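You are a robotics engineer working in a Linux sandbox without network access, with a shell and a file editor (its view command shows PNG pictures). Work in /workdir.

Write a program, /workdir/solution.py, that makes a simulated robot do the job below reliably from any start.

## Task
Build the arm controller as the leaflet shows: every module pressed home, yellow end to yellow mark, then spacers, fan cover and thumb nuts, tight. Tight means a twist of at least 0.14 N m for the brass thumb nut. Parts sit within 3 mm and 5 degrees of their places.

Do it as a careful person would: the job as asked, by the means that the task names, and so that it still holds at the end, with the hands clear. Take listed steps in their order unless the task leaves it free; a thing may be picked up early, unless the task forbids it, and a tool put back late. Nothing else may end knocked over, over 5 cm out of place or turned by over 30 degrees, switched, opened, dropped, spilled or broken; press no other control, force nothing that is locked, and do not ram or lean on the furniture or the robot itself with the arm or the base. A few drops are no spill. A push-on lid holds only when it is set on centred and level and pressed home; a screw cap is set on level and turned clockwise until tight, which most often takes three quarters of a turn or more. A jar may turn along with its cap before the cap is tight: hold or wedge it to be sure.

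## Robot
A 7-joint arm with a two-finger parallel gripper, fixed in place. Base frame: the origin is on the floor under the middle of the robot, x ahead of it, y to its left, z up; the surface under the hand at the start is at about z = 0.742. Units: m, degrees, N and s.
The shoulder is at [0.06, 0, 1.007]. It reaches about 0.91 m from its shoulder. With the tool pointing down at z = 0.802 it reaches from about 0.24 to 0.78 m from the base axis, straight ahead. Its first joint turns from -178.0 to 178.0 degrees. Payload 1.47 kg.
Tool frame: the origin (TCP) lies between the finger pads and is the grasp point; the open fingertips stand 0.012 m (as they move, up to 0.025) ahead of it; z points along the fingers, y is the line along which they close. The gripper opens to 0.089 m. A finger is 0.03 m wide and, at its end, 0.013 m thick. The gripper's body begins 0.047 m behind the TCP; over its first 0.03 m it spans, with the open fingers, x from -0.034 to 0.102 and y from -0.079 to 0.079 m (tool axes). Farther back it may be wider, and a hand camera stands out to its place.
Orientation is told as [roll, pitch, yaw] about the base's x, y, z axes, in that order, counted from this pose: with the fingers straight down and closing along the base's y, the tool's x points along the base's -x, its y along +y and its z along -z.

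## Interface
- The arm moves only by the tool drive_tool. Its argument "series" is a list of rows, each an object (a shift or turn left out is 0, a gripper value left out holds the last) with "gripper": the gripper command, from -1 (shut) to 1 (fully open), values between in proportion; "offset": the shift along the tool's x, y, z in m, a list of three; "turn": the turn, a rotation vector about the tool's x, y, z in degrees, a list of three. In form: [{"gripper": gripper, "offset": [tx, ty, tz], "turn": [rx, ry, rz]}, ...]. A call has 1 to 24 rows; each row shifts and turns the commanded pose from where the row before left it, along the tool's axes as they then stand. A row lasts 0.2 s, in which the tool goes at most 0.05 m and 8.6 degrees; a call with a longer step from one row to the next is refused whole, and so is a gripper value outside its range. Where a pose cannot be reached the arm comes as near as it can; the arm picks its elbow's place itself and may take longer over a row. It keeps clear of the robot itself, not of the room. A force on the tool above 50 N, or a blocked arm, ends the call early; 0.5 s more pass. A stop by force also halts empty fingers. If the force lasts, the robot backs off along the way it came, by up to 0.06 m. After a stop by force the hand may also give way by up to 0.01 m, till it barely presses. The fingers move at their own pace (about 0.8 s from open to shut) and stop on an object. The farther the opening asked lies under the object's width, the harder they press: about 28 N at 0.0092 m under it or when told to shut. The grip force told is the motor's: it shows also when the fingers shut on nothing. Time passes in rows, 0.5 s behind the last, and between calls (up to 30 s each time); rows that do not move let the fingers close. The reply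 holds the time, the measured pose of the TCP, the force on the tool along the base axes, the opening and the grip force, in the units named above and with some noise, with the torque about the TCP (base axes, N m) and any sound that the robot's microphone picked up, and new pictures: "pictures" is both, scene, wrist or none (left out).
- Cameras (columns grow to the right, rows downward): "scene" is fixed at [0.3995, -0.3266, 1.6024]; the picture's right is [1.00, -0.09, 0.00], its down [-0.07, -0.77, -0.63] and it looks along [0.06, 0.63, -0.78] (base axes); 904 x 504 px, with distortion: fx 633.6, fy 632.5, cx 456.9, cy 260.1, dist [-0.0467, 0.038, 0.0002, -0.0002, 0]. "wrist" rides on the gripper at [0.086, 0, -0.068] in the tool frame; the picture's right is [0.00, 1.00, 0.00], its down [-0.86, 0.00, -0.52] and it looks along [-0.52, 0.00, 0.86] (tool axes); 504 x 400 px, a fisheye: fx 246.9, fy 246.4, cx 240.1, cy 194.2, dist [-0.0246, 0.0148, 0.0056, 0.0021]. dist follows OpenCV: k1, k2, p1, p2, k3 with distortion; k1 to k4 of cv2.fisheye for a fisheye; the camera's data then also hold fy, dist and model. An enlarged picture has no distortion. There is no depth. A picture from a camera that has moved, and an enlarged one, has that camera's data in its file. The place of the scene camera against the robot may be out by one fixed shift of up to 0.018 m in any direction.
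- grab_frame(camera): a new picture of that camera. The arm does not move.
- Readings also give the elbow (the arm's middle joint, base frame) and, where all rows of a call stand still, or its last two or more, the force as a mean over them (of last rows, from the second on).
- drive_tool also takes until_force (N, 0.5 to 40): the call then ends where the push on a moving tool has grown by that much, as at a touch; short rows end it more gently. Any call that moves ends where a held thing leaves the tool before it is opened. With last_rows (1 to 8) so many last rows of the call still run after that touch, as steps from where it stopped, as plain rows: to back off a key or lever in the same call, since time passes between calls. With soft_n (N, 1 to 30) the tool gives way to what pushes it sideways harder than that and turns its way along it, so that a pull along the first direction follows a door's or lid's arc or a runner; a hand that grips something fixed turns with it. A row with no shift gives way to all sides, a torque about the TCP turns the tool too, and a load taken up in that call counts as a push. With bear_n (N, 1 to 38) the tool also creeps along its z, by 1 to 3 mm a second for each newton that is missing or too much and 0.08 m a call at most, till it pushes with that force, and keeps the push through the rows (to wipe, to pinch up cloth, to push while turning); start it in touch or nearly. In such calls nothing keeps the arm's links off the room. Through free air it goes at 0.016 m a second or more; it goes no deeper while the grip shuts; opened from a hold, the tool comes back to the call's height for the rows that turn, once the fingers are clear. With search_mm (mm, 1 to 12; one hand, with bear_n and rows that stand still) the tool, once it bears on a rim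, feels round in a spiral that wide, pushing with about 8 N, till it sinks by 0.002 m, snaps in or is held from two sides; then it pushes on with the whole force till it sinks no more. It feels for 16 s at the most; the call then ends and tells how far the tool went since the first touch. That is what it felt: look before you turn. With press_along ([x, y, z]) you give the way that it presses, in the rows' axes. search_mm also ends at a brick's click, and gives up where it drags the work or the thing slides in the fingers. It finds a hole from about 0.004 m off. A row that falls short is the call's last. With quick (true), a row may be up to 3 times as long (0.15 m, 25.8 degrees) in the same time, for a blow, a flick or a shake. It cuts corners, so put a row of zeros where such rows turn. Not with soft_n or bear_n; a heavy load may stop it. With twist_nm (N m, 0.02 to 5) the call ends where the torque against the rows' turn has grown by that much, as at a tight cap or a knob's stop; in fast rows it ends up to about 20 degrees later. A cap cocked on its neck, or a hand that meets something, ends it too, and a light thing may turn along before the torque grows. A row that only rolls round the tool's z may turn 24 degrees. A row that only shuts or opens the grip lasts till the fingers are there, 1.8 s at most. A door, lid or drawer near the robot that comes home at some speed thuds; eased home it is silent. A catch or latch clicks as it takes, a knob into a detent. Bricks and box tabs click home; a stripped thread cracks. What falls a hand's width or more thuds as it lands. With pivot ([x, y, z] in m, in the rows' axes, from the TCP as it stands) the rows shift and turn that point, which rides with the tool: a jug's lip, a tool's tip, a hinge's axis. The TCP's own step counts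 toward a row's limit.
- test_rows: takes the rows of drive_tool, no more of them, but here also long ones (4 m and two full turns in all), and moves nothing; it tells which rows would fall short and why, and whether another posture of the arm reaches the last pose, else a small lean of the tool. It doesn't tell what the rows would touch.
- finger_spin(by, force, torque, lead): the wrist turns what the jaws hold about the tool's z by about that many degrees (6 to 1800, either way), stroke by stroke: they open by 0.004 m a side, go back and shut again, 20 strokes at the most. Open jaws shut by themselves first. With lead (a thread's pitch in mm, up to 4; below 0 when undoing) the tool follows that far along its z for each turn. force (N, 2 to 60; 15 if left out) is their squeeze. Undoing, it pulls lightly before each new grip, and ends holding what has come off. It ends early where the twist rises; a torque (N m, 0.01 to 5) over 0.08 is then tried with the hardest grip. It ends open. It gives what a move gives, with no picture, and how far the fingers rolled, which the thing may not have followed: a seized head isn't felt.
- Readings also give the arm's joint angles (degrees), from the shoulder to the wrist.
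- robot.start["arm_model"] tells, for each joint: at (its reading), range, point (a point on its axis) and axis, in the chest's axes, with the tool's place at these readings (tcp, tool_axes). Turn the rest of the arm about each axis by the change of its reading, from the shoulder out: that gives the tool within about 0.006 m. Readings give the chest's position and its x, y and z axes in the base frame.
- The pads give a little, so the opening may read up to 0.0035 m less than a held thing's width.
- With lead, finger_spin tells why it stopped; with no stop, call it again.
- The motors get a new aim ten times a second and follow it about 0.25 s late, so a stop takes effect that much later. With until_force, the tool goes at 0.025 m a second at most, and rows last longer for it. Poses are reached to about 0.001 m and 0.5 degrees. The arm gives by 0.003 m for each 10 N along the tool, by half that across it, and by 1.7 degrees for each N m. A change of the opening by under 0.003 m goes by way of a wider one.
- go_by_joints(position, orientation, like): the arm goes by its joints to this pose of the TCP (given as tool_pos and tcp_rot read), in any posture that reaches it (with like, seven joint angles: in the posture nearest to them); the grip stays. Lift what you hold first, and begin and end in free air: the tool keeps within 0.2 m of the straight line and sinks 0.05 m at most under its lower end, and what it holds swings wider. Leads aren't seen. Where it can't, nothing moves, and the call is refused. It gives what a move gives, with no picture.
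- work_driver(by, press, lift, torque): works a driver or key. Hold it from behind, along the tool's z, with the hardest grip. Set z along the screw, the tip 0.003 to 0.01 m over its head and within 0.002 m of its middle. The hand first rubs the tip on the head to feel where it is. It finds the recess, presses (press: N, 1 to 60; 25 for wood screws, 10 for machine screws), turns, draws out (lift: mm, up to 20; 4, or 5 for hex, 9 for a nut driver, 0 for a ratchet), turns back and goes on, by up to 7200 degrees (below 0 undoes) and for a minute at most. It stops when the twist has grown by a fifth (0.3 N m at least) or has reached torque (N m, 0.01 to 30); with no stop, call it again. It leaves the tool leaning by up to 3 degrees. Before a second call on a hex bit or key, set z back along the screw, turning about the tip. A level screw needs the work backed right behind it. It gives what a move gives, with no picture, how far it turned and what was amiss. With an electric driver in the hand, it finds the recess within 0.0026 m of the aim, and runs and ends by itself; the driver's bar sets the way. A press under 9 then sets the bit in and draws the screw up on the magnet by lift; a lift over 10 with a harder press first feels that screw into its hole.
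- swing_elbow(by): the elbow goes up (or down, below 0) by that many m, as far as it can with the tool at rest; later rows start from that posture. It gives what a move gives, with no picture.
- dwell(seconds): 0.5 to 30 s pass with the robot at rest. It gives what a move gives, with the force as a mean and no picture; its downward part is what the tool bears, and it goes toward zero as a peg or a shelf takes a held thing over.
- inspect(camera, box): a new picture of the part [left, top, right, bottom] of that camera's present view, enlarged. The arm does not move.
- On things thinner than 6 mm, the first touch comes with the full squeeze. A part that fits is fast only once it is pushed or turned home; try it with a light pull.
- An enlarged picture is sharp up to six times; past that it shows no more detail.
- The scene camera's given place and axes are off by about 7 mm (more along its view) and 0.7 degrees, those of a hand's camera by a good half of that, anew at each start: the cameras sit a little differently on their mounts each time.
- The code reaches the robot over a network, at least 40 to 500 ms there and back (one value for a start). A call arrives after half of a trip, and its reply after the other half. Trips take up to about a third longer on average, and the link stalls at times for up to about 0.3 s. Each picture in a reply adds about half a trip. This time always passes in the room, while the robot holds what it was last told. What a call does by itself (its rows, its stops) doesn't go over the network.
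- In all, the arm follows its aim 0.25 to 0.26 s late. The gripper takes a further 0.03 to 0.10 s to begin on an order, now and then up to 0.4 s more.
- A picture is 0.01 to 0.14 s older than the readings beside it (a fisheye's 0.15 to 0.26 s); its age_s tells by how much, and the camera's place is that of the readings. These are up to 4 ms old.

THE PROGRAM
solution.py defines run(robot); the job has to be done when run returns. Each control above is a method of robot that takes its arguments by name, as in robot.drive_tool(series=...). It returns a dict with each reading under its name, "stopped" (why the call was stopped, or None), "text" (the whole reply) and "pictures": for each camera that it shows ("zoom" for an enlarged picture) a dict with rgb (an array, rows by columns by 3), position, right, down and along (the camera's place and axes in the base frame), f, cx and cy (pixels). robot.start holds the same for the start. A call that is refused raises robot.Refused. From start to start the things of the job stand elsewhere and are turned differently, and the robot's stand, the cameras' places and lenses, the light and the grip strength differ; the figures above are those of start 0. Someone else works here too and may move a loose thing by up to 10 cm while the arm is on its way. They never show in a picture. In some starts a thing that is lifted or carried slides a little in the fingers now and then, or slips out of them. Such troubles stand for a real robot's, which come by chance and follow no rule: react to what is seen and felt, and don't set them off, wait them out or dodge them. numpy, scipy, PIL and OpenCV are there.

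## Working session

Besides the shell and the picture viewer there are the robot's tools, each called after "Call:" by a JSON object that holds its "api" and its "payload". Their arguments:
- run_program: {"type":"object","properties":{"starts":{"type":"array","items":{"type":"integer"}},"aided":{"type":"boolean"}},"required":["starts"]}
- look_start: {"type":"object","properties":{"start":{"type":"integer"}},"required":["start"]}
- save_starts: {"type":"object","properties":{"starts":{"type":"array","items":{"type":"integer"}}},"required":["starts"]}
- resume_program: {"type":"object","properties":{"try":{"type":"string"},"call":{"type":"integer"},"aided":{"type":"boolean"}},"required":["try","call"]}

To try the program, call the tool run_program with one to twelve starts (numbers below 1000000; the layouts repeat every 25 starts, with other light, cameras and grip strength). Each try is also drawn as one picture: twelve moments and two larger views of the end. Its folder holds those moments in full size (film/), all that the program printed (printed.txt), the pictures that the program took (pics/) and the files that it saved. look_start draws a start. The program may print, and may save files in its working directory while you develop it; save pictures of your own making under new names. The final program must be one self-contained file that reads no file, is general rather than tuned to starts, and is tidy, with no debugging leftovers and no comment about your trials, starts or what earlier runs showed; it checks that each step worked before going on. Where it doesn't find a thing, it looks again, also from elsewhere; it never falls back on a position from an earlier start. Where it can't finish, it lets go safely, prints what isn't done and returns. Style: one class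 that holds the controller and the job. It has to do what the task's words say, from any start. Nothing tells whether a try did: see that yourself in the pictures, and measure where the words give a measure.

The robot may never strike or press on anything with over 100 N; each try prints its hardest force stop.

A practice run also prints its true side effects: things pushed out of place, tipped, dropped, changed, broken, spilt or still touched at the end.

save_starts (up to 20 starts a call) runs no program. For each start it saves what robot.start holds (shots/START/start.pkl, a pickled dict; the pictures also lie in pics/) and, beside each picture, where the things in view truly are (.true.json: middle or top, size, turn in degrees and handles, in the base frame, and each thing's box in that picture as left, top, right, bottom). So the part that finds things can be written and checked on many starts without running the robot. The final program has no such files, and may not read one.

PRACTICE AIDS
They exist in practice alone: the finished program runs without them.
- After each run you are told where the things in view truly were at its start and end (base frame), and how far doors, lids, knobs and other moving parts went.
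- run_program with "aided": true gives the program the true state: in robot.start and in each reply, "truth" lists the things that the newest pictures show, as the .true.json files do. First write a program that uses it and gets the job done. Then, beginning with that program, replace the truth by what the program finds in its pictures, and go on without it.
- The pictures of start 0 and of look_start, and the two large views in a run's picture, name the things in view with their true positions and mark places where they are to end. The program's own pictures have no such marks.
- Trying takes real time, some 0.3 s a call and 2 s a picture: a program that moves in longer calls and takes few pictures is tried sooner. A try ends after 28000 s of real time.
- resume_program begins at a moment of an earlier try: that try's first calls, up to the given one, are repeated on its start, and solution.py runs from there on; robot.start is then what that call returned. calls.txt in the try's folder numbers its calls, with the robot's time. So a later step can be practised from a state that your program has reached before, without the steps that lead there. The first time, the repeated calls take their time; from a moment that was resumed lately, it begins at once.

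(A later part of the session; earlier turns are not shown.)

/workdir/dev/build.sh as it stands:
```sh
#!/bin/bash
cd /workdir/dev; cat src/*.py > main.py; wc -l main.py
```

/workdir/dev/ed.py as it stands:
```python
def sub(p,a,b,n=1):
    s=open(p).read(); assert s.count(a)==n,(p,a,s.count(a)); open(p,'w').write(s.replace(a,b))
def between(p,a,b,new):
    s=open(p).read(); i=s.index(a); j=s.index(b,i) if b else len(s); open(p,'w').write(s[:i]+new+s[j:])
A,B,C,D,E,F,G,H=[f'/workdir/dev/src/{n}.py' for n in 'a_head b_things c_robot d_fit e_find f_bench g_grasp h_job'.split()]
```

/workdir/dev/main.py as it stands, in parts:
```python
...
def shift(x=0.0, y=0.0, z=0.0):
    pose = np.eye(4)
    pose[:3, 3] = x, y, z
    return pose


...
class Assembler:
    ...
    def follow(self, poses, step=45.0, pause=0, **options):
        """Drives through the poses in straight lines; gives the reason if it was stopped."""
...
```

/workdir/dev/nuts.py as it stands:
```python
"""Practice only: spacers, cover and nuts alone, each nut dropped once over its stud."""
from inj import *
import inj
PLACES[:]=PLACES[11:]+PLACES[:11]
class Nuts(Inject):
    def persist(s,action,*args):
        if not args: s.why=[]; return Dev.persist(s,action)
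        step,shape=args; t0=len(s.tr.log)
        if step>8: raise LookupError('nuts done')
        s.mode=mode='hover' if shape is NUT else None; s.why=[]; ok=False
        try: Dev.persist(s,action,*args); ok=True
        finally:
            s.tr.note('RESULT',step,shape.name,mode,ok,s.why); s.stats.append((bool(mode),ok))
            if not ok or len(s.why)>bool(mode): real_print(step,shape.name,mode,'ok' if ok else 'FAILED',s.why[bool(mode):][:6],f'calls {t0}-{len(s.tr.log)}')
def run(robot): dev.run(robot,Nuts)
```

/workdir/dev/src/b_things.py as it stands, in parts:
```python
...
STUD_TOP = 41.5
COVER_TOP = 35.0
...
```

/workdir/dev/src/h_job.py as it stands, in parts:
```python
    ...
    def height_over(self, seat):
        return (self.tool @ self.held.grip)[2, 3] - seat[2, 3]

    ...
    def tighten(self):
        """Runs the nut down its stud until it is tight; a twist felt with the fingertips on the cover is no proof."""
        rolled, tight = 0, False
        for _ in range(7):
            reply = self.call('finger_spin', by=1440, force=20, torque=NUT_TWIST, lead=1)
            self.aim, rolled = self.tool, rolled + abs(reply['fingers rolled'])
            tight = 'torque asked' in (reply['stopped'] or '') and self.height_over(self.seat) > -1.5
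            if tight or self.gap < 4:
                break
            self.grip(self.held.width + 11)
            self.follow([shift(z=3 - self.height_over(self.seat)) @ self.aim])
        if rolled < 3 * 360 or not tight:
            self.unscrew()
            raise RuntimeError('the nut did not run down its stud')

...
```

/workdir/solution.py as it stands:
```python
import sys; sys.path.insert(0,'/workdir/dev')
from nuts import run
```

```bash
cd /workdir/dev; cat > /tmp/e.py <<'EOF'
from ed import *
sub(H,'''            self.follow([shift(z=3 - self.height_over(self.seat)) @ self.aim])
''','''            height = max(STUD_TOP - COVER_TOP - rolled / 360, 1.5)
            self.follow([shift(z=height - self.height_over(self.seat)) @ self.aim])
''')
EOF
PYTHONPATH=. python /tmp/e.py && ./build.sh; sed -n 1,104p src/b_things.py; cat src/d_fit.py
```

```text
1684 main.py

# ---------------------------------------------------------------- the things of the job

# Hue and its spread, saturation and its spread, brightness against the mat and its spread.
COLOURS = {'red': (357, 14, 0.45, 0.18, 0.75, 0.40), 'orange': (20, 5, 0.55, 0.20, 1.15, 0.25),
           'yellow': (48, 6, 0.55, 0.17, 1.15, 0.22), 'brass': (50, 5, 0.35, 0.25, 1.30, 0.18),
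           'green': (141, 8, 0.47, 0.09, 0.95, 0.20), 'teal': (181, 8, 0.48, 0.20, 0.80, 0.30),
           'blue': (221, 3, 0.52, 0.19, 0.95, 0.25), 'purple': (262, 11, 0.50, 0.19, 0.72, 0.45),
           'metal': (210, 60, 0.04, 0.07, 1.15, 0.35), 'white': (210, 30, 0.04, 0.06, 1.05, 0.35),
           'black': (210, 30, 0.14, 0.14, 0.35, 0.60), 'side': (210, 35, 0.30, 0.22, 0.45, 0.45),
           'wood': (34, 4, 0.33, 0.10, 1.05, 0.30), 'laminate': (135, 14, 0.42, 0.2, 0.6, 0.3)}
# How often glare bleaches a colour.
GLOSS = {'red': 0.1, 'orange': 0.15, 'yellow': 0.15, 'brass': 0.3,
         'teal': 0.05, 'blue': 0.1, 'purple': 0.05, 'black': 0.05}
MAT_HUE = 210
SLACK = 32
PIN_PITCH = 2.54


def edges(solids, spacing):
    """Points along the solids' edges, their directions, and the two faces beside a rod's side lines."""
    lines, plain = [], np.zeros((2, 4))
    for solid in solids:
        (bottom, top), walls = solid.corners, solid.planes[:-2]
        if solid.colour == 'pins':
            count = round(norm(top[1] - top[0]) / PIN_PITCH)
            pins = top.mean(0) + np.outer(np.arange(count) - (count - 1) / 2, X * PIN_PITCH)
            lines += [(pin * [1, 1, 0], pin, plain) for pin in pins]
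        elif solid.colour is not None:
            for k in range(len(top)):
                lines.append((top[k - 1], top[k], plain))
                if solid.high - solid.low > 0.5:
                    lines.append((bottom[k - 1], bottom[k], plain))
                    lines.append((bottom[k], top[k], walls[[k - 1, k]] * solid.round))
    samples = [(a + share * (b - a), (b - a) / norm(b - a), faces) for a, b, faces in lines
               for count in [max(1, int(norm(b - a) / spacing))] for share in (np.arange(count) + 0.5) / count]
    return [np.array(column) for column in zip(*samples)]


def toppling(shape, pose, axis):
    """For each degree of turn about a level axis: the height of the centre of mass, and the turn it topples to."""
    arms, turns = apply(pose, shape.corners) - apply(pose, shape.balance), np.arange(360)
    heights = -(np.outer(np.cos(np.radians(turns)), arms[:, 2])
                + np.outer(np.sin(np.radians(turns)), np.cross(axis, arms)[:, 2])).min(1)
    ends = (turns - 1 + np.argmin([np.roll(heights, 1), heights, np.roll(heights, -1)], 0)) % 360
    for _ in range(8):
        ends = ends[ends]
    return heights, ends


def grounded(shape, pose):
    """The shape turned as in the pose, with its middle over the origin and its lowest point at height 0."""
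    return shift(*-apply(pose, shape.middle)[:2], -apply(pose, shape.corners)[:, 2].min()) @ pose


def rests(shape):
    """The poses in which the shape can lie, upright first."""
    return [grounded(shape, turn(axis, angle)) for axis in ((X, Y) if shape.turns else (X,))
            for angle in np.unique(toppling(shape, np.eye(4), axis)[1])
            if (shape.turns == 1 or angle <= 180) and (axis is X or angle % 180)
            and (shape is not SPACER or angle < 180)]


def kind(name, solids, turns=1, spacing=1.3, boxes=None, warm=False, **more):
    """A kind of thing. It looks the same in so many turns about its z; 0 stands for a round thing.

    The flat patches of a warm kind are known to be redder than what lies round them.
    """
    corners = np.concatenate([solid.corners.reshape(-1, 3) for solid in solids])
    low, high = bounds(solids)
    boxes = boxes or [(low, high)]
    volumes = [cv2.contourArea(solid.corners[0, :, :2].astype(np.float32)) * (solid.high - solid.low)
               for solid in solids]
    return Record(name=name, solids=solids, turns=turns, corners=corners, edges=edges(solids, spacing),
                  middle=(low + high) / 2, size=high - low, boxes=boxes, warm=warm,
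                  balance=np.average([solid.corners.mean((0, 1)) for solid in solids], 0, volumes),
                  colours={solid.colour for solid in solids if solid.colour in COLOURS},
                  skin=np.concatenate([skin(*box, max(high - low) / 8) for box in boxes]), **more)


def module(name, colour, length, breadth, pins, mark, fittings, **more):
    """A circuit board on two rows of pins, with its yellow end toward -x."""
    rows = [block(0, side * pins[1], pins[0], *row) for side in (-1, 1)
            for row in ((0.6, 0, 6, 'pins'), (2.5, 6, 8.5, 'black'))]
    slab = rows + [block(0, 0, length, breadth, 8.5, 10.1, colour),
                   block(mark[0], 0, 2.85, mark[1], 10.1, 10.2, 'yellow')]
    return kind(name, slab + fittings, boxes=[bounds(fittings), bounds(slab)], **more)


def driver(colour, sink):
    fins = [block(2, 2.35 * k, 13, 1.04, 13, 21.8, sink) for k in range(-2, 3)]
    return module(f'{colour} driver', colour, 21, 15.5, (20.3, 6.35), (-8.6, 10),
                  [block(2, 0, 13, 10.4, 10.1, 13, sink)] + fins, width=10.4, hold=(2, 11.4, 0))


RED, PURPLE = driver('red', 'metal'), driver('purple', 'purple')
POWER = module('teal power module', 'teal', 35.9, 20.4, (30.5, 8.93), (-16.1, 12.2),
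               [block(0.9, 0, 11.7, 11.7, 10.1, 17, 'black'), rod(-9.8, 0, 6.9, 10.1, 18.9, 'metal'),
                rod(12.5, 0, 6.9, 10.1, 18.9, 'metal')], width=35.9, hold=(0, 2.5, 90))
RADIO = module('black radio module', 'black', 28.8, 19, (22.9, 8.27), (-12.7, 12),
               [block(3, 0, 15.6, 13.8, 10.1, 13.5, 'metal')], width=28.8, hold=(0, 2.5, 90))
PROCESSOR = module('blue processor', 'blue', 42.8, 18, (38.1, 7.62), (-19.65, 12),
                   [block(16.9, 0, 8.6, 7.8, 10.1, 13.8, 'metal'), block(-2.9, 0, 8.2, 8.2, 10.1, 11.2, 'black', 45)],
                   width=42.8, hold=(0, 2.5, 90))

    # ------------------------------------------------------------ fitting a shape to edges

    def find_edges(self, view, camera, shape, pose, reach):
        """For each visible edge point of the shape, the nearest edge in the picture and its weight."""
        points, directions, faces = shape.edges
        eye = apply(inv(pose), camera[:3, 3])
        seen = (faces @ np.r_[eye, 1]).prod(1) <= 0
        bodies = [solid.planes for solid in shape.solids if solid.colour != 'pins' and (solid.colour or solid.high > 6)]
        nearby = list(view.assembly[(view.assembly @ pose[:, 3]).max(1) < 50]) if shape in KINDS else []
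        seen[seen] = ~hidden(points[seen], eye, bodies + [planes @ pose for planes in view.fingers + nearby])
        pixels = self.project(view, apply(pose, points), camera)
        seen &= ((pixels > 6) & (pixels < np.array(view.rgb.shape[1::-1]) - 7)).all(1)
        points, pixels = points[seen], pixels[seen]
        along = self.project(view, apply(pose, points + directions[seen]), camera) - pixels
        along /= np.maximum(norm(along, axis=1, keepdims=True), 1e-9)
        across = along[:, ::-1] * [1, -1]
        if len(points) == 0:
            return points, pixels, across, np.zeros(0)
        if not hasattr(view, 'tones'):
            view.tones = np.sqrt(view.rgb.astype(np.float32) / 255 + 0.02)
        offsets = np.arange(-reach - 2, reach + 2.01, 0.5)
        line = pixels[:, None] + offsets[:, None] * across[:, None]
        profile = np.mean([cv2.remap(view.tones, (line + k * along[:, None]).astype(np.float32), None,
                                     cv2.INTER_LINEAR, borderMode=cv2.BORDER_REPLICATE) for k in (-2, 0, 2)], 0)
        slope = 2 * ndimage.gaussian_filter1d(profile, 1.6, axis=1, order=1)
        slope = np.maximum(slope[..., 0] - slope[..., 2], 0) if shape.warm else norm(slope, axis=2)
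        peaks = slope * (slope >= np.roll(slope, 1, 1)) * (slope > np.roll(slope, -1, 1)) * (abs(offsets) <= reach)
        best = (np.minimum(peaks, 0.04) * np.exp(-1.4 * (offsets / reach) ** 2)).argmax(1).clip(1, len(offsets) - 2)
        before, peak, after = (slope[np.arange(len(best)), best + k] for k in (-1, 0, 1))
        bend = np.minimum(before - 2 * peak + after, -1e-9)
        offset = offsets[best] + (0.25 * (before - after) / bend).clip(-0.5, 0.5)
        weights = ((peaks[np.arange(len(best)), best] - 0.005) / 0.015).clip(0, 1)
        return points, pixels + offset[:, None] * across, across, weights

    def fit(self, views, shape, pose, spread, reaches=(1.5, 1.0, 0.6, 0.4), frame=None):
        """Moves the shape until its edges meet those in the pictures.

        The spread tells how far it may shift and turn in the frame's axes; six more numbers free
        the camera's mount too. Gives the pose, the mount's correction and the share of edges met.
        """
        centre = apply(pose, shape.middle)
        frame = shift(*centre) if frame is None else frame
        local = inv(frame) @ pose
        scales = [view.focal[0] / norm(view.camera[:3, 3] - centre) for view in views]
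        stiffness = np.diag(1 / np.array(spread, float) ** 2)
        state, quality = np.zeros(len(spread)), 0.0

        def placed(state):
            return frame @ motion(state[:6]) @ local, motion(state[6:]) if len(state) > 6 else np.eye(4)

        def misses(state, found):
            where, mount = placed(state)
            return np.concatenate([
                ((self.project(view, apply(where, points), view.camera @ mount) - pixels) * across).sum(1)
                for view, (points, pixels, across, _) in zip(views, found)])

        for reach in reaches:
            where, mount = placed(state)
            spans = [max(2.0, reach * scale) for scale in scales]
            found = [self.find_edges(view, view.camera @ mount, shape, where, span) for view, span in zip(views, spans)]
            weights = np.concatenate([entry[3] for entry in found])
            if len(weights) < 10:
                return pose, np.eye(4), 0.0
            spans = np.repeat(spans, [len(entry[3]) for entry in found])
            miss = misses(state, found)
            slopes = np.array([misses(state + 0.01 * unit, found) - miss for unit in np.eye(len(state))]).T / 0.01
            change = np.zeros(len(state))
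            for softness in (1, 0.7, 0.5, 0.35, 0.3, 0.3):
                trust = weights / (1 + ((miss + slopes @ change) / (softness * spans)) ** 2) ** 2
                change = -np.linalg.solve(slopes.T @ (slopes * trust[:, None]) + stiffness,
                                          slopes.T @ (trust * miss) + stiffness @ state)
            state += change
            quality = np.mean(weights * (abs(miss + slopes @ change) < 0.55 * spans))
        return *placed(state), quality
```

```bash
cd /workdir/dev; cat src/e_find.py
```

```text
    # ------------------------------------------------------------ finding parts by their colours

    @staticmethod
    def ground(view, pixels, height):
        """Where the lines of sight through these pixels of an undistorted view reach that height."""
        plane = (np.asarray(pixels) - view.centre) / view.focal
        rays = plane @ view.camera[:3, :2].T + view.camera[:3, 2]
        return view.camera[:3, 3] + rays * (height - view.camera[2, 3]) / np.minimum(rays[..., 2:], -1e-3)

    @staticmethod
    def hues(rgb):
        """Hue, saturation and the logarithm of the brightness of each pixel."""
        hue, saturation, value = cv2.split(cv2.cvtColor(rgb.astype(np.float32) / 255, cv2.COLOR_RGB2HSV))
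        return hue, saturation, np.log(value + 0.02)

    def expected(self, view, names):
        """For each pixel, the number of the colour that the board and what is fitted should show there, or -1."""
        things = [Record(kind=BOARD, pose=self.board)] + self.fitted
        solids = [(solid.colour or 'metal', apply(thing.pose, solid.corners))
                  for thing in things for solid in thing.kind.solids]
        labels = np.full(view.rgb.shape[:2], -1, np.int8)
        for colour, corners in sorted(solids, key=lambda solid: solid[1][1, 0, 2]):
            if colour in names:
                pixels = self.project(view, corners.reshape(-1, 3)).clip(-2000, 2000).round().astype(np.int32)
                cv2.fillConvexPoly(labels, cv2.convexHull(pixels), names.index(colour))
        return labels

    def align(self, earlier, view):
        """An earlier picture of the board from about the same place, laid over the view."""
        pixels = np.dstack(np.meshgrid(*map(np.arange, view.rgb.shape[1::-1])))
        places = self.project(earlier, self.ground(view, pixels, self.board[2, 3] + SOCKET_TOP)).astype(np.float32)
        rough = cv2.remap(earlier.rgb, places, None, cv2.INTER_LINEAR, borderMode=cv2.BORDER_REPLICATE)
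        window = cv2.createHanningWindow(view.rgb.shape[1::-1], cv2.CV_64F)
        places += cv2.phaseCorrelate(view.rgb.mean(2), rough.mean(2), window)[0]
        return cv2.remap(earlier.rgb, places, None, cv2.INTER_LINEAR, borderMode=cv2.BORDER_REPLICATE)

    def weigh(self, view, earlier=None):
        """A small copy of the view that tells how much better each colour explains a pixel than the ground does.

        What the ground looks like is taken from an earlier view of the same place, if there is one.
        """
        centre = self.ground(view, np.array(view.rgb.shape[1::-1]) / 2, self.table)
        factor = min(1.0, 1.3 * norm(centre - view.camera[:3, 3]) / view.focal[0])
        sheet = altered(view, focal=view.focal * factor, centre=(view.centre + 0.5) * factor - 0.5)
        sheet.rgb = cv2.resize(view.rgb, None, fx=factor, fy=factor, interpolation=cv2.INTER_AREA)
        hue, saturation, light = self.hues(sheet.rgb)
        chroma = saturation * np.exp(1j * np.radians(hue))

        def likeness(hue, hue_spread, saturation, saturation_spread, level, level_spread):
            turned = chroma * np.exp(-1j * np.radians(hue))
            across = 0.022 + saturation * np.radians(hue_spread)
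            distance = (((turned.real - saturation) / saturation_spread) ** 2 + (turned.imag / across) ** 2
                        + ((light - level) / level_spread) ** 2)
            return 1 / np.square(np.square(1 + distance / 5)) / (across * saturation_spread * level_spread)

        mat = ((abs(hue - MAT_HUE) < 7) & (saturation > 0.35)) + 1e-6
        share, *sums = (cv2.blur(part, (71, 71)) + 0.01 * part.mean()
                        for part in mat * [0 * hue + 1, hue, saturation, light])
        mat = [(total / share).astype(np.float32) for total in sums]
        colours = {name: likeness(*colour[:4], mat[2] + np.log(colour[4]), colour[5])
                   for name, colour in COLOURS.items()}
        plain = 1 + 0.1 * colours.pop('wood')
        for name, share in GLOSS.items():
            colours[name] += share * likeness(COLOURS[name][0], 15, 0.07, 0.09, mat[2] + 0.25, 0.2)
        if earlier is None:
            local = cv2.resize(cv2.medianBlur(sheet.rgb[::2, ::2].copy(), 57), hue.shape[::-1])
            expected = self.expected(sheet, list(colours))
            for label, name in enumerate(colours):
                shown = expected >= 0 if name == 'side' else expected == label
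                plain += cv2.dilate(shown.astype(np.float32), np.ones((7, 7))) * colours[name]
        else:
            local = cv2.resize(self.align(earlier, view), None, fx=factor, fy=factor, interpolation=cv2.INTER_AREA)
        for tint, depth, level in (mat, self.hues(local)):
            plain += 0.35 * likeness(tint, 1, depth, 0.04, level, 0.13)
            plain += 0.15 * likeness(tint, 3, depth, 0.07, level - 0.5, 0.45)
        del colours['laminate']
        rows, columns = np.mgrid[1:hue.shape[0]:3, 1:hue.shape[1]:3]
        points = self.ground(sheet, np.dstack([columns, rows]), self.table).reshape(-1, 3)
        covered = hidden(points, view.camera[:3, 3], self.backdrop() + view.fingers).reshape(rows.shape)
        sheet.open = cv2.resize(ndimage.binary_dilation(covered).astype(np.uint8), hue.shape[::-1]) == 0
        evidence = np.log((1 + np.array(list(colours.values()))) / plain) * sheet.open
        sheet.strange = evidence.max(0).clip(0, 4)
        layers = np.pad([*evidence, -0.5 * sheet.strange], [(0, 0), (SLACK, SLACK), (SLACK, SLACK)]).astype(np.float32)
        sheet.names = [*colours, 'ground']
        sheet.evidence = np.lib.stride_tricks.sliding_window_view(layers, (2 * SLACK + 1,) * 2, axis=(1, 2))
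        return sheet

    def paint(self, sheet, shape, pose, stride=1):
        """The colours and pixels of the shape and of the ground round it."""
        eye = apply(inv(pose), sheet.camera[:3, 3])[2]
        solids = sorted((solid for solid in shape.solids if solid.colour != 'clear'),
                        key=lambda solid: -abs(solid.high + solid.low - 2 * eye))
        pixels = self.project(sheet, apply(pose, np.concatenate([solid.corners for solid in solids], 1)))
        corner = np.floor(pixels.min((0, 1))).astype(int) - 7
        pixels = ((pixels - corner) * 16).astype(np.int32)
        labels, first = np.full(pixels.max((0, 1))[::-1] // 16 + 8, -1, np.int8), 0
        for label, thickness in ((sheet.names.index('ground'), 12), (-1, 5)):
            cv2.polylines(labels, [cv2.convexHull(pixels.reshape(-1, 2))], True, label, thickness, cv2.LINE_8, 4)
        for solid in solids:
            own = pixels[:, first:first + solid.corners.shape[1]]
            first += own.shape[1]
            for name, points in (('side', own), (solid.colour, own[1] if pose[2, 2] > 0.9 else own)):
                if solid.colour != 'pins':
                    outline = cv2.convexHull(points.reshape(-1, 2))
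                    cv2.fillConvexPoly(labels, outline, sheet.names.index(name), cv2.LINE_8, 4)
        pixels = np.argwhere(labels.T[::stride, ::stride] >= 0) * stride
        return labels.T[tuple(pixels.T)], pixels + corner

    def score(self, sheet, shape, pose, slack):
        """How well the shape's colours fit at the best shift by up to so many pixels, and that shift."""
        stride = 1 if slack < 8 else 2
        labels, pixels = self.paint(sheet, shape, pose, stride)
        columns, rows = pixels.clip(0, np.array(sheet.open.shape[::-1]) - 1).T
        shifts = slice(SLACK - slack, SLACK + slack + 1, stride)
        _, best, _, place = cv2.minMaxLoc(sheet.evidence[..., shifts, shifts][labels, rows, columns].sum(0))
        return best * stride ** 2, np.array(place) * stride - slack

    def match(self, sheet, shape, pose, yaws, slack):
        """The best fit of the shape's colours among these turns of the pose and shifts by so many pixels."""
        poses = [shift(*pose[:3, 3]) @ turn(Z, yaw) @ shift(*-pose[:3, 3]) @ pose for yaw in yaws]
        score, step, pose = max(((*self.score(sheet, shape, pose, slack), pose) for pose in poses), key=itemgetter(0))
        centre = apply(pose, shape.middle)
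        way = self.ground(sheet, self.project(sheet, centre) + step, centre[2]) - centre
        return Record(kind=shape, score=score, pose=shift(*way) @ pose)

    def verify(self, view, sheet, shape, pose):
        """A sighting of the upright shape near the pose, with a quality from 0 to 1 for its edges and colours."""
        pose, _, quality = self.fit([view], shape, pose, (2, 2, 0.002, 0.01, 0.01, 6), (2, 1.2, 0.7, 0.5))
        labels, pixels = self.paint(sheet, shape, pose)
        labels, pixels = (column[labels != sheet.names.index('ground')] for column in (labels, pixels))
        inside = ((pixels >= 0) & (pixels < sheet.open.shape[::-1])).all(1)
        columns, rows = pixels[inside].T
        shown, score = sheet.open[rows, columns].sum(), max(0, self.score(sheet, shape, pose, 1)[0])
        yellow = sheet.names.index('yellow')
        mark = (sheet.evidence[yellow, rows, columns, SLACK, SLACK] > 1) & (labels[inside] == yellow)
        merit = quality * min(1, score / shown) if inside.mean() > 0.95 and shown > 0.7 * len(pixels) else 0
        return Record(kind=shape, pose=pose, pixels=pixels, score=score * quality ** 2, quality=merit, views=[view],
                      marked='yellow' not in shape.colours or mark.sum() > 14)

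    def identify(self, view, sheet, pixel, shapes):
        """Sightings of upright parts that may explain what stands out at the pixel, the best first."""
        def period(shape):
            return 360 // shape.turns if shape.turns else 1

        def refined(guess, side):
            yaws = range(side - 8, side + 9, 4) if guess.kind.turns else [0]
            return self.verify(view, sheet, guess.kind, self.match(sheet, guess.kind, guess.pose, yaws, 5).pose)

        guesses = []
        for shape in shapes:
            spot = self.ground(sheet, pixel, self.table + 0.75 * shape.size[2])
            guesses.append(self.match(sheet, shape, shift(*spot[:2], self.table), range(0, period(shape), 18),
                                      min(SLACK, int(12 + shape.size[1] / 2))))
        guesses.sort(key=attrgetter('score'), reverse=True)
        least = guesses[0].score - 0.5 * abs(guesses[0].score)
        found = [refined(guess, 0) for guess in guesses[:5] if guess.score >= least]
        best = max(found, key=attrgetter('score'))
        found += [refined(best, side) for side in range(90, period(best.kind), 90) if best.quality > 0.35]
        return sorted(found, key=attrgetter('score'), reverse=True)

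    def sightings(self, view, shapes):
        """What stands out in the view, each as the upright part that it is most like.

        The suspects of a sighting are all the shapes that its colours allow.
        """
        sheet, found = self.weigh(view), []
        xx, xy, yy = (ndimage.gaussian_filter(sheet.strange, 11, order) for order in ((0, 2), (1, 1), (2, 0)))
        roundness = 11 ** 2 * (-(xx + yy) / 2 - np.hypot((xx - yy) / 2, xy)) * sheet.open
        outline = self.project(sheet, apply(self.board, block(0, 0, 206, 144, 0, 5).corners[1]))
        cv2.fillConvexPoly(roundness, outline.clip(-2000, 2000).astype(np.int32), 0)

        def suspects(pixel, colours, share):
            patches = sheet.evidence[:, pixel[1], pixel[0], SLACK - 18:SLACK + 18, SLACK - 18:SLACK + 18]
            totals = [patches[[sheet.names.index(name) for name in shape.colours | colours]].max(0).clip(0).sum()
                      for shape in shapes]
            return [shape for shape, total in zip(shapes, totals) if total >= share * max(totals)]

        for _ in range(20):
            _, peak, _, pixel = cv2.minMaxLoc(roundness)
            if peak < 0.2:
                break
            cv2.circle(roundness, pixel, 16, 0, -1)
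            best, *others = self.identify(view, sheet, pixel, suspects(pixel, {'side'}, 0.7))
            lead = 1 - max([other.score for other in others], default=0) / (best.score + 1)
            best.trust = best.quality + lead / 2 * (best.quality > 0.3)
            best.spot = middle(best) if best.trust > SURE else self.ground(sheet, pixel, self.table + 9)
            best.peak, best.suspects = peak, suspects(pixel, set(), 0.8)
            best.suspects += [best.kind] * (best.kind not in best.suspects)
            if all(norm(best.spot - other.spot) > 14 for other in found):
                found.append(best)
                if best.quality > 0.3:
                    cv2.fillConvexPoly(roundness, cv2.convexHull(best.pixels), 0)
        return found

    def support(self, view, shape, pose):
        """The length of the shape's edges that the picture shows, and the length that it lacks."""
        scale = view.focal[0] / norm(view.camera[:3, 3] - pose[:3, 3])
        _, pixels, _, weights = self.find_edges(view, view.camera, shape, pose, max(1.5, 0.4 * scale))
        cells = np.unique(np.round(pixels / scale / 1.3), axis=0, return_inverse=True)[1].ravel()
        met = np.zeros(len(cells))
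        np.maximum.at(met, cells, weights)
        return met.sum(), len(set(cells)) - met.sum()

    def triangulate(self, sheets, shape, pose, slack):
        """The pose, shifted to where the shape's colours fit in all the views."""
        centre, weights, pull = apply(pose, shape.middle), 0.01 * np.eye(3), np.zeros(3)
        for sheet in sheets:
            pixel = self.project(sheet, centre) + self.score(sheet, shape, pose, slack)[1]
            point = self.ground(sheet, pixel, centre[2])
            sight = (point - sheet.camera[:3, 3]) / norm(point - sheet.camera[:3, 3])
            across = np.eye(3) - np.outer(sight, sight)
            weights, pull = weights + across, pull + across @ (point - centre)
        return shift(*np.linalg.solve(weights, pull)) @ pose

    def lie_of(self, views, sheets, shapes, point, hopeless=0.25):
        """The part that lies at the point, resting or leaning in any way.

        It is of whichever shape best fits the edges in the views and the colours in the sheets.
        Leaning poses are tried only if the quality of the best resting one is neither very good nor hopeless.
        """
        by_score = attrgetter('score')

        def guess(shape, pose):
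            return Record(kind=shape, pose=pose, score=sum(self.score(sheet, shape, pose, 3)[0] for sheet in sheets))

        def turned(part, rotation):
            return part.pose @ shift(*part.kind.middle) @ rotation @ shift(*-part.kind.middle)

        def fitted(shape, pose, spread=(2, 2, 2, 8, 8, 8), reaches=(3, 2.5, 2, 1.5, 1, 0.6, 0.5)):
            part = guess(shape, self.fit(views, shape, pose, spread, reaches)[0])
            met, lacking = np.sum([self.support(view, shape, part.pose) for view in views], 0)
            area = sum((self.paint(sheet, shape, part.pose)[0] != sheet.names.index('ground')).sum()
                       for sheet in sheets)
            part.views, part.quality = views, met / (met + lacking + 1)
            plausible = part.score > 0.3 * area or part.quality > 0.92
            part.trust = (part.quality + np.clip(0.1 * part.score / area - 0.1, -0.1, 0.2)) * plausible
            part.score = np.sqrt(max(0, part.score)) * (met - lacking)
            return part

        guesses = []
        for shape in shapes:
            for rest in rests(shape):
                foot = shift(*point[:2], max(self.table, point[2] - apply(rest, shape.middle)[2]))
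                ring = [guess(shape, self.match(sheets[0], shape, foot @ turn(Z, yaw) @ rest, [0], 18).pose)
                        for yaw in range(0, 360, 10 if shape.turns or abs(rest[2, 2]) < 0.9 else 360)]
                peaks = ndimage.maximum_filter1d([part.score for part in ring], 7, mode='wrap')
                guesses += [part for part, peak in zip(ring, peaks) if part.score == peak]
        guesses.sort(key=by_score, reverse=True)
        found = [fitted(part.kind, part.pose, (2, 2, 0.3, 1.5, 1.5, 6), (2.5, 1.5, 1, 0.6, 0.5))
                 for part in guesses[:16 + 8 * len(shapes)]]
        if not hopeless <= max(found, key=by_score).quality < 0.9:
            return self.levelled(max(found, key=by_score))
        leaning = []
        for shape in shapes:
            resting = [guess(shape, self.triangulate(sheets, shape, part.pose, 28))
                       for part in [part for part in guesses if part.kind is shape][:6]]
            rough = max(resting, key=by_score)
            rotations = Rotation.from_quat(np.random.default_rng(0).normal(size=(1200 // (shape.turns or 8), 4)))
            leaning += resting + [guess(shape, self.triangulate(sheets, shape, turned(rough, turn(axis, 1)), 8))
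                                  for axis in rotations.as_rotvec(degrees=True)]
        found += [fitted(part.kind, part.pose) for part in sorted(leaning, key=by_score, reverse=True)[:40]]
        for angle in (180, 90, 15, 7):
            found += [fitted(part.kind, turned(part, turn(axis, angle)))
                      for part in sorted(found, key=by_score, reverse=True)[:3] for axis in (X, Y, Z, -X, -Y, -Z)]
        return self.levelled(max(found, key=by_score))

    def lie_of_cover(self, views, point):
        """The cover, level or leaning, found near the point by the pale hub of its fan and then by its outline."""
        def support(pose):
            met, lacking = np.sum([self.support(view, COVER, pose) for view in views], 0)
            return met / (met + lacking + 1)

        def fitted(pose):
            return self.fit(views, COVER, pose, (1, 1, 1, 4, 4, 4), (8, 6, 4, 3, 2, 1, 0.6))[0]

        hubs = np.mgrid[-100:101:2, -100:101:2, 18:92:2].reshape(3, -1).T + [*point[:2], self.table]
        contrasts = []
        for view in views:
            scale, light = view.focal[0] / norm(view.camera[:3, 3] - point), np.log(view.rgb + 5.0)
            disc, ring = (cv2.circle(np.zeros((99, 99), np.uint8), (49, 49), int(radius * scale), 1, thickness)
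                          for radius, thickness in ((4.5, -1), (13, 2)))
            contrast = cv2.erode(light.min(2), disc) - cv2.filter2D(light.max(2), -1, ring / ring.sum())
            contrasts.append(ndimage.map_coordinates(contrast, self.project(view, hubs).T[::-1], order=1))
        hub = shift(*hubs[(np.min(contrasts, 0) + np.mean(contrasts, 0)).argmax()])
        poses = [hub @ turn(X, roll) @ turn(Y, pitch) @ turn(Z, yaw) @ shift(z=-HUB_TOP)
                 for roll, pitch, yaw in product(range(-24, 25, 8), range(-24, 25, 8), range(0, 180, 6))]
        pose = max(map(fitted, sorted(poses, key=support, reverse=True)[:40]), key=support)
        quality = support(pose)
        return self.levelled(Record(kind=COVER, pose=pose, views=views, quality=quality, trust=quality + 0.05,
                                    spot=apply(pose, COVER.middle), suspects=[COVER], peak=1))

    @staticmethod
    def levelled(part):
        """The part, taken as standing level if it very nearly does."""
        if part.pose[2, 2] > (0.9999 if part.kind is COVER else 0.998):
            part.pose = shift(*middle(part)) @ turn(Z, heading(part.pose[:, 0])) @ shift(*-part.kind.middle)
        return part
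```

```bash
cd /workdir/dev; cat src/f_bench.py; python -m pyflakes main.py 2>&1 | head; grep -n "open(\|import os\|truth\|pickle" main.py
```

```text
    # ------------------------------------------------------------ the board, the bench and the loose parts

    def flatten(self, view, frame, reach):
        """The view laid flat on the frame's plane in 2 mm cells: their places, hues and saturations."""
        steps = np.arange(-reach, reach, 2.0)
        places = np.dstack(np.meshgrid(steps, steps, 0))
        points = apply(frame, places)
        pixels = self.project(view, points).astype(np.float32)
        sight = points - view.camera[:3, 3]
        pixels[sight @ view.camera[:3, 2] < 0.45 * norm(sight, axis=2)] = -9
        hue, saturation, light = self.hues(cv2.remap(view.rgb, pixels, None, cv2.INTER_LINEAR))
        return places[..., :2].astype(np.float32), hue, saturation * (light > -2.3)

    def spot_board(self, view, depth):
        """The rough pose of the board from its green of at least that saturation, or None."""
        places, hue, saturation = self.flatten(view, shift(z=self.table + BOARD_HEIGHT), 900)
        green = largest((hue > 105) & (hue < 180) & (saturation > depth))
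        if not green.any():
            return None
        centre, sides, yaw = cv2.minAreaRect(places[green])
        if abs(max(sides) - 195) > 45 or abs(min(sides) - 135) > 40:
            return None
        pose = shift(*centre, self.table + BOARD_HEIGHT) @ turn(Z, yaw + 90 * (sides[0] < sides[1]))
        return pose if pose[:2, 1] @ centre > 0 else pose @ turn(Z, 180)

    def glimpses(self):
        """Rough poses of the board, first from the scene camera, then from the hand high over the bench."""
        scene = self.view(self.call('grab_frame', camera='scene')['pictures']['scene'])
        yield self.spot_board(scene, 0.43)
        for yaw in heading(self.tool[:3, 3]) * np.linspace(1, -1, 5):
            self.travel(turn(Z, yaw) @ shift(420, 0, self.table + 350) @ hand(0, 25))
            yield self.spot_board(self.look(), 0.2)

    def find_board(self):
        """Finds the board and the bench round it, and calibrates the hand's camera on the board."""
        for rough in self.glimpses():
            if rough is None:
                continue
            centre = rough[:3, 3]
            self.travel(self.facing(centre, 380, heading(centre - self.shoulder), 25, 25))
            overview, far = self.look(), self.look(centre, 330, settle=False)
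            rough = self.spot_board(far, 0.1)
            if rough is None:
                continue
            self.board, _, quality = max((self.fit([far], MARKINGS, rough @ turn(Z, side), (20, 20, 5, 1, 1, 5),
                                                   (12, 8, 5, 3, 2, 1)) for side in (0, 180)), key=itemgetter(2))
            self.board = shift(*self.board[:2, 3], self.table + BOARD_HEIGHT) @ turn(Z, heading(self.board[:, 0]))
            if quality > 0.5:
                self.find_bench(overview)
                if self.calibrate(far):
                    overview.camera = overview.tool @ self.mount
                    self.find_bench(overview)
                    return
        raise RuntimeError('the board was not found')

    def calibrate(self, far):
        """Fits the board's pose and the camera's mount to views from several sides."""
        views, along = [far], heading(self.board[:, 0])
        for u, v, yaw, tilt, distance in ((45, -20, 0, 0, 170), (0, 15, 90, 40, 170),
                                          (0, 0, 90, 0, 260), (-45, 20, 180, 0, 170)):
            point, yaws = apply(self.board, (u, v, 0)), along + yaw + np.array([0, 20, -20])
            off = 28 if distance < 200 else 15
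            views.append(self.go_and_look(point, distance, 0.8 * distance, yaws, (tilt, tilt + 15), off))
        views = [view for view in views if view is not None]
        spread = (10, 10, 10, 0.01, 0.01, 3, 4, 4, 6, 0.7, 0.7, 0.7)
        for shape, reaches in ((MARKINGS, (12, 8, 5, 3, 2, 1, 0.6)), (BOARD, (0.8, 0.6, 0.4, 0.4))):
            self.board, correction, quality = self.fit(views, shape, self.board, spread, reaches)
            for view in views:
                view.camera = view.camera @ correction
        if quality < 0.65 or len(views) < 4:
            return False
        self.mount, self.table = inv(far.tool) @ far.camera, self.board[2, 3] - BOARD_HEIGHT
        return True

    def find_bench(self, view):
        """Measures the mat and the leaflet that leans behind the board; plans the places to survey from."""
        bench = self.board @ shift(z=-BOARD_HEIGHT)
        places, hue, saturation = self.flatten(view, bench, 500)
        u, v = np.moveaxis(places, 2, 0)
        blue = (abs(hue - MAT_HUE) < 9) & (saturation > 0.2)
        mat = largest(blue & (saturation > 0.75 * np.median(saturation[blue & (norm(places, axis=2) < 200)])))
        (left, right), front = np.percentile(u[mat & (v < 100)], (0.2, 99.8)), np.percentile(v[mat], 0.2)
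        foot = np.median(np.where(mat & (v < 260), v, 0).max(0)[abs(u[0]) < 100]) + 4
        beside = u[mat & (abs(v - foot - 20) < 2)]
        centre = (beside[beside < 0].max(initial=left) + beside[beside > 0].min(initial=right)) / 2
        stand = bench @ shift(centre, foot, 1)
        sheet, _, quality = self.fit([view], LEAFLET, stand @ turn(X, 60), (15, 15, 0.01, 1, 0.01, 3),
                                     (20, 12, 8, 5, 3, 2), stand)
        centre, foot, _ = apply(inv(bench), sheet[:3, 3])
        spare = 2 if quality > 0.5 else 15
        self.mat = np.array([[left, front], [right, foot + 188]])
        self.furniture = [region(sheet, (-210 - spare, -spare, -300), (210 + spare, 300, spare)),
                          region(bench, (-1500, foot + 188, -50), (1500, 900, 1500)),
                          region(bench, (-1500, 70, -50), (left - 22, foot + 8, 12)),
                          region(bench, (-1500, 70, -50), (left - 42, foot - 15, 55)),
                          region(bench @ shift(0, foot + 5) @ turn(X, 60), (-1500, 0, -300), (left - 52, 300, 0))]
        columns = np.linspace(left + 70, right - 70, 4)
        corners = [(left + centre - 250) / 2, foot + 95], [(right + centre + 250) / 2, foot + 95]
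        rows = [(column, row) for k, column in enumerate(columns) for row in (foot - 85, front + 90)[::(-1) ** k]]
        self.tiles = [apply(bench, (*tile, 0)) for tile in (corners[0], *rows, corners[1])]

    def backdrop(self):
        """Bodies on which no part is sought: the furniture, and all that is well beyond the mat."""
        (left, front), (right, _) = self.mat
        beyond = [((-1500, -1500), (left - 50, 1500)), ((right + 25, -1500), (1500, 1500)),
                  ((-1500, -1500), (1500, front - 22))]
        return self.furniture + [region(self.board, (*low, -20), (*high, -10)) for low, high in beyond]

    def scan(self, view):
        """Brings the list of loose parts up to date with what the view shows."""
        found = self.sightings(view, [shape for shape in KINDS if shape in self.needed])
        for part in self.parts[:]:
            twins = [seen for seen in found if min(norm(middle(seen) - middle(part)), norm(seen.spot - part.spot)) < 16]
            corners = apply(part.pose, np.array(list(product(*np.transpose(part.kind.boxes[-1])))))
            pixels = self.project(view, corners) / view.rgb.shape[1::-1]
            shown = ((pixels > 0.04) & (pixels < 0.96)).all() and not hidden(
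                corners, view.camera[:3, 3], self.furniture[:1] + view.fingers).any()
            if twins and twins[0].trust < part.trust - 0.3 * shown:
                found = [seen for seen in found if seen is not twins[0]]
            elif twins or shown:
                self.forget(part)
        self.parts += found
        for cover, part in product(self.parts, repeat=2):
            if cover.kind is COVER and cover.trust > SURE and part is not cover and part.trust < 0.95:
                if (abs(apply(inv(cover.pose), part.spot)[:2]) < (100, 70)).all():
                    part.trust = min(part.trust, DOUBTFUL)

    def forget(self, part):
        self.parts = [other for other in self.parts if other is not part]

    def look_down(self, point, distance, span, side=0):
        yaws = heading(point - self.shoulder) + side + np.array([0, 45, -45, 90, -90, 135, -135])
        return self.go_and_look(point, distance, span, yaws)

    def look_over(self, point, distance=330, span=280, side=0):
        """Scans the bench round the point from above."""
        view = self.look_down(point, distance, span, side)
        if view is not None:
            self.scan(view)

    def side_views(self, point, shape, side=0):
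        """Close views of a part at the point from two sides."""
        outward, framing = heading(point - self.shoulder) + side, (280, 300) if shape is COVER else (170, 110)
        yaws = np.array([55, 35, 75, 0, 110, 140])
        views = [self.go_and_look(point, *framing, outward + way * yaws, (45, 35, 25, 10)) for way in (1, -1)]
        return [view for view in views if view is not None]

    def study(self, sighting, shape):
        """Looks at a sighting from two more sides to tell whether it is a part of that shape, and how it lies."""
        views = sighting.views + self.side_views(sighting.spot, shape)
        shapes = [shape] + [other for other in sighting.suspects if other is not shape and COVER not in (shape, other)]
        point = np.r_[sighting.spot[:2], self.table]
        if shape is COVER:
            part = self.lie_of_cover(views, point)
        else:
            part = self.lie_of(views, [self.weigh(view) for view in views], shapes, point)
        part.spot, part.suspects, part.peak, part.marked = middle(part), shapes, sighting.peak, True
        if part.trust > SURE:
            self.upset.append(part.kind)
            self.forget(sighting)
            self.parts.append(part)
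        return part

    def picture_board(self):
        """Views of the board from above and from two sides, to tell later what has changed on it."""
        centre = self.board[:3, 3]
        outward = heading(centre - self.shoulder)
        views = [self.go_and_look(centre, 330, 310, outward + side + np.array([0, 20, -20, 40, -40]), (tilt, tilt - 10))
                 for side, tilt in ((0, 12), (75, 42), (-75, 42))]
        views = [view for view in views if view is not None]
        if len(views) < 2:
            raise RuntimeError('there is no clear view of the board')
        return views

    def seated(self, part, views):
        """Whether the views of the board show the part that was fitted last down on its seat."""
        views = [altered(view, assembly=view.assembly[:-len(part.kind.boxes)]) for view in views]
        fits = [self.fit(views, part.kind, shift(z=rise) @ part.pose, (0.5, 0.5, 1, 1.5, 1.5, 1.5), (1.2, 0.8, 0.5))
                for rise in (0, 2, 4)]
        pose, _, quality = max(fits, key=itemgetter(2))
        return quality > 0.35 and pose[2, 3] < part.pose[2, 3] + 3.5

    def search_board(self, shape):
        """A part of this shape that has come to lie on the board since it was last pictured, or None."""
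        points = apply(self.board, np.mgrid[-120:121:3, -84:85:3, -3:55:3].reshape(3, -1).T)
        sheets, votes, found = [], [], []
        for earlier in self.board_views:
            self.travel(earlier.tool)
            sheet = self.weigh(self.look(self.board[:3, 3], 310), earlier)
            layers = sheet.evidence[[sheet.names.index(name) for name in shape.colours], ..., SLACK, SLACK]
            fresh = ndimage.gaussian_filter(layers.max(0).clip(0, 3), 4)
            votes.append(ndimage.map_coordinates(fresh, self.project(sheet, points).T[::-1], order=1))
            sheets.append(sheet)
        votes = np.sort(votes, 0)[:-1].mean(0)
        if votes.max() < 0.6:
            return None
        point = points[votes.argmax()]
        for side in (0, 30, -30):
            above = self.look_down(point, 200, 130, side)
            if above is not None:
                self.scan(above)
                found.append(self.lie_of([above] + self.side_views(point, shape, side), sheets, [shape], point, 0))
                if found[-1].trust > SURE or found[-1].quality < 0.3:
                    break
        part = max(found, key=attrgetter('trust'), default=None)
        if part is None or part.trust < DOUBTFUL or any(norm(middle(part) - middle(old)) < 6 for old in self.fitted):
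            return None
        self.parts = [other for other in self.parts if norm(other.spot - middle(part)) > 14]
        return part

    def search_cover(self):
        """The cover, if it has come to lie on the mat or the board near where it was last seen; or None."""
        point = np.r_[self.last_seen[:2], self.table + 40]
        for side in (0, 30):
            views = [self.look_down(point, 330, 330, side)] + self.side_views(point, COVER, side)
            part = self.lie_of_cover([view for view in views if view is not None], point)
            if part.trust > SURE:
                self.parts = [other for other in self.parts if other.kind is not COVER] + [part]
                return part
        return None

    def examine(self, point, shape):
        """Looks closely at what lies at the point; gives it if it is surely a part of that shape."""
        def sighting(point, side):
            self.parts = [part for part in self.parts if norm(part.spot - point) > 1]
            self.look_over(point, *((300, 280) if shape is COVER else (200, 150)), side)
            near = [part for part in self.parts if part.views and norm(part.spot - point) < 25]
            return min(near, key=lambda part: norm(part.spot - point), default=None)

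        def sure(part):
            return part.trust > SURE and part.marked and part.quality > 0.45

        part = sighting(point, 0)
        if part and not sure(part) and shape not in self.upset:
            part = sighting(part.spot, 60)
        if part and (not sure(part) or shape in part.suspects and shape in self.upset):
            part = self.study(part, shape)
        return part if part and sure(part) and part.kind is shape else None

    def locate(self, shape):
        """Finds a loose part of this shape, searching outward from where one was last seen.

        A part that has just been dropped is sought first where nothing lay before.
        """
        def known(part):
            return part.kind is shape and part.trust > SURE

        def effort(part):
            distance = norm(part.spot - point)
            return distance / 100 if known(part) else (distance + 100) / part.peak

        def untried(part):
            return (all(norm(part.spot - spot) > 12 for spot in visited)
                    and not any(part.kind is old.kind and norm(part.spot - old.spot) < 12 for old in settled))

        point, dropped, self.dropped = self.last_seen, self.dropped, False
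        if shape in self.upset:
            part = self.search_cover() if shape is COVER else self.search_board(shape)
            if part is not None:
                return part
        settled = [part for part in self.parts if part.trust > SURE and (dropped or not known(part))]
        for side in (0, 50, -50):
            places, visited = sorted([point] + self.tiles, key=lambda place: norm(place - point)), []
            for _ in range(40):
                leads = [part for part in self.parts
                         if untried(part) and (shape in part.suspects or side and part.trust < SURE)]
                lead = min(leads, key=effort, default=None)
                if places and (lead is None or effort(lead) > norm(places[0] - point) + 100):
                    self.look_over(places.pop(0), side=side)
                elif lead is None:
                    break
                else:
                    visited.append(lead.spot)
                    part = self.examine(lead.spot, shape)
                    if part is not None:
                        self.last_seen = part.spot
                        return part
                    if known(lead):
                        point = lead.spot
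                        places = sorted(self.tiles, key=lambda place: norm(place - point))
                        self.look_over(point)
            settled = []
        raise LookupError(f'no {shape.name} was found')
python3.13: No module named pyflakes
```

```bash
cd /workdir; cp dev/main.py solution.py; cp dev/main.py dev/final_033.py; python -c "import solution; print(solution.run)"; awk 'length>120' solution.py; md5sum solution.py; cat tmp/ends.py
```

```text
<function run at 0x7fc70f95a3e0>
e78608d241635e0db8f3d1ca80f219f2  solution.py
import sys,glob,os; sys.path.insert(0,'/workdir/dev')
from data import *
ims=[]
for r in sorted(glob.glob(f'/workdir/runs/{sys.argv[1]}_*'),key=lambda r:int(r.split('start')[1])):
    fs=sorted(glob.glob(r+'/pics/*zoom*.png'),key=lambda f:int(os.path.basename(f).split('_')[0]))
    for f in fs[-3:-1] if len(sys.argv)<3 else fs[-2:-1]:
        im=cv2.imread(f)[...,::-1]; h,w=im.shape[:2]; im=cv2.resize(im[h//6:-h//7,w//7:-w//7],(440,420),interpolation=cv2.INTER_AREA); cv2.putText(im,r.split('start')[1],(4,20),0,.7,(255,255,0),2); ims.append(im)
sheet(ims,4)
```

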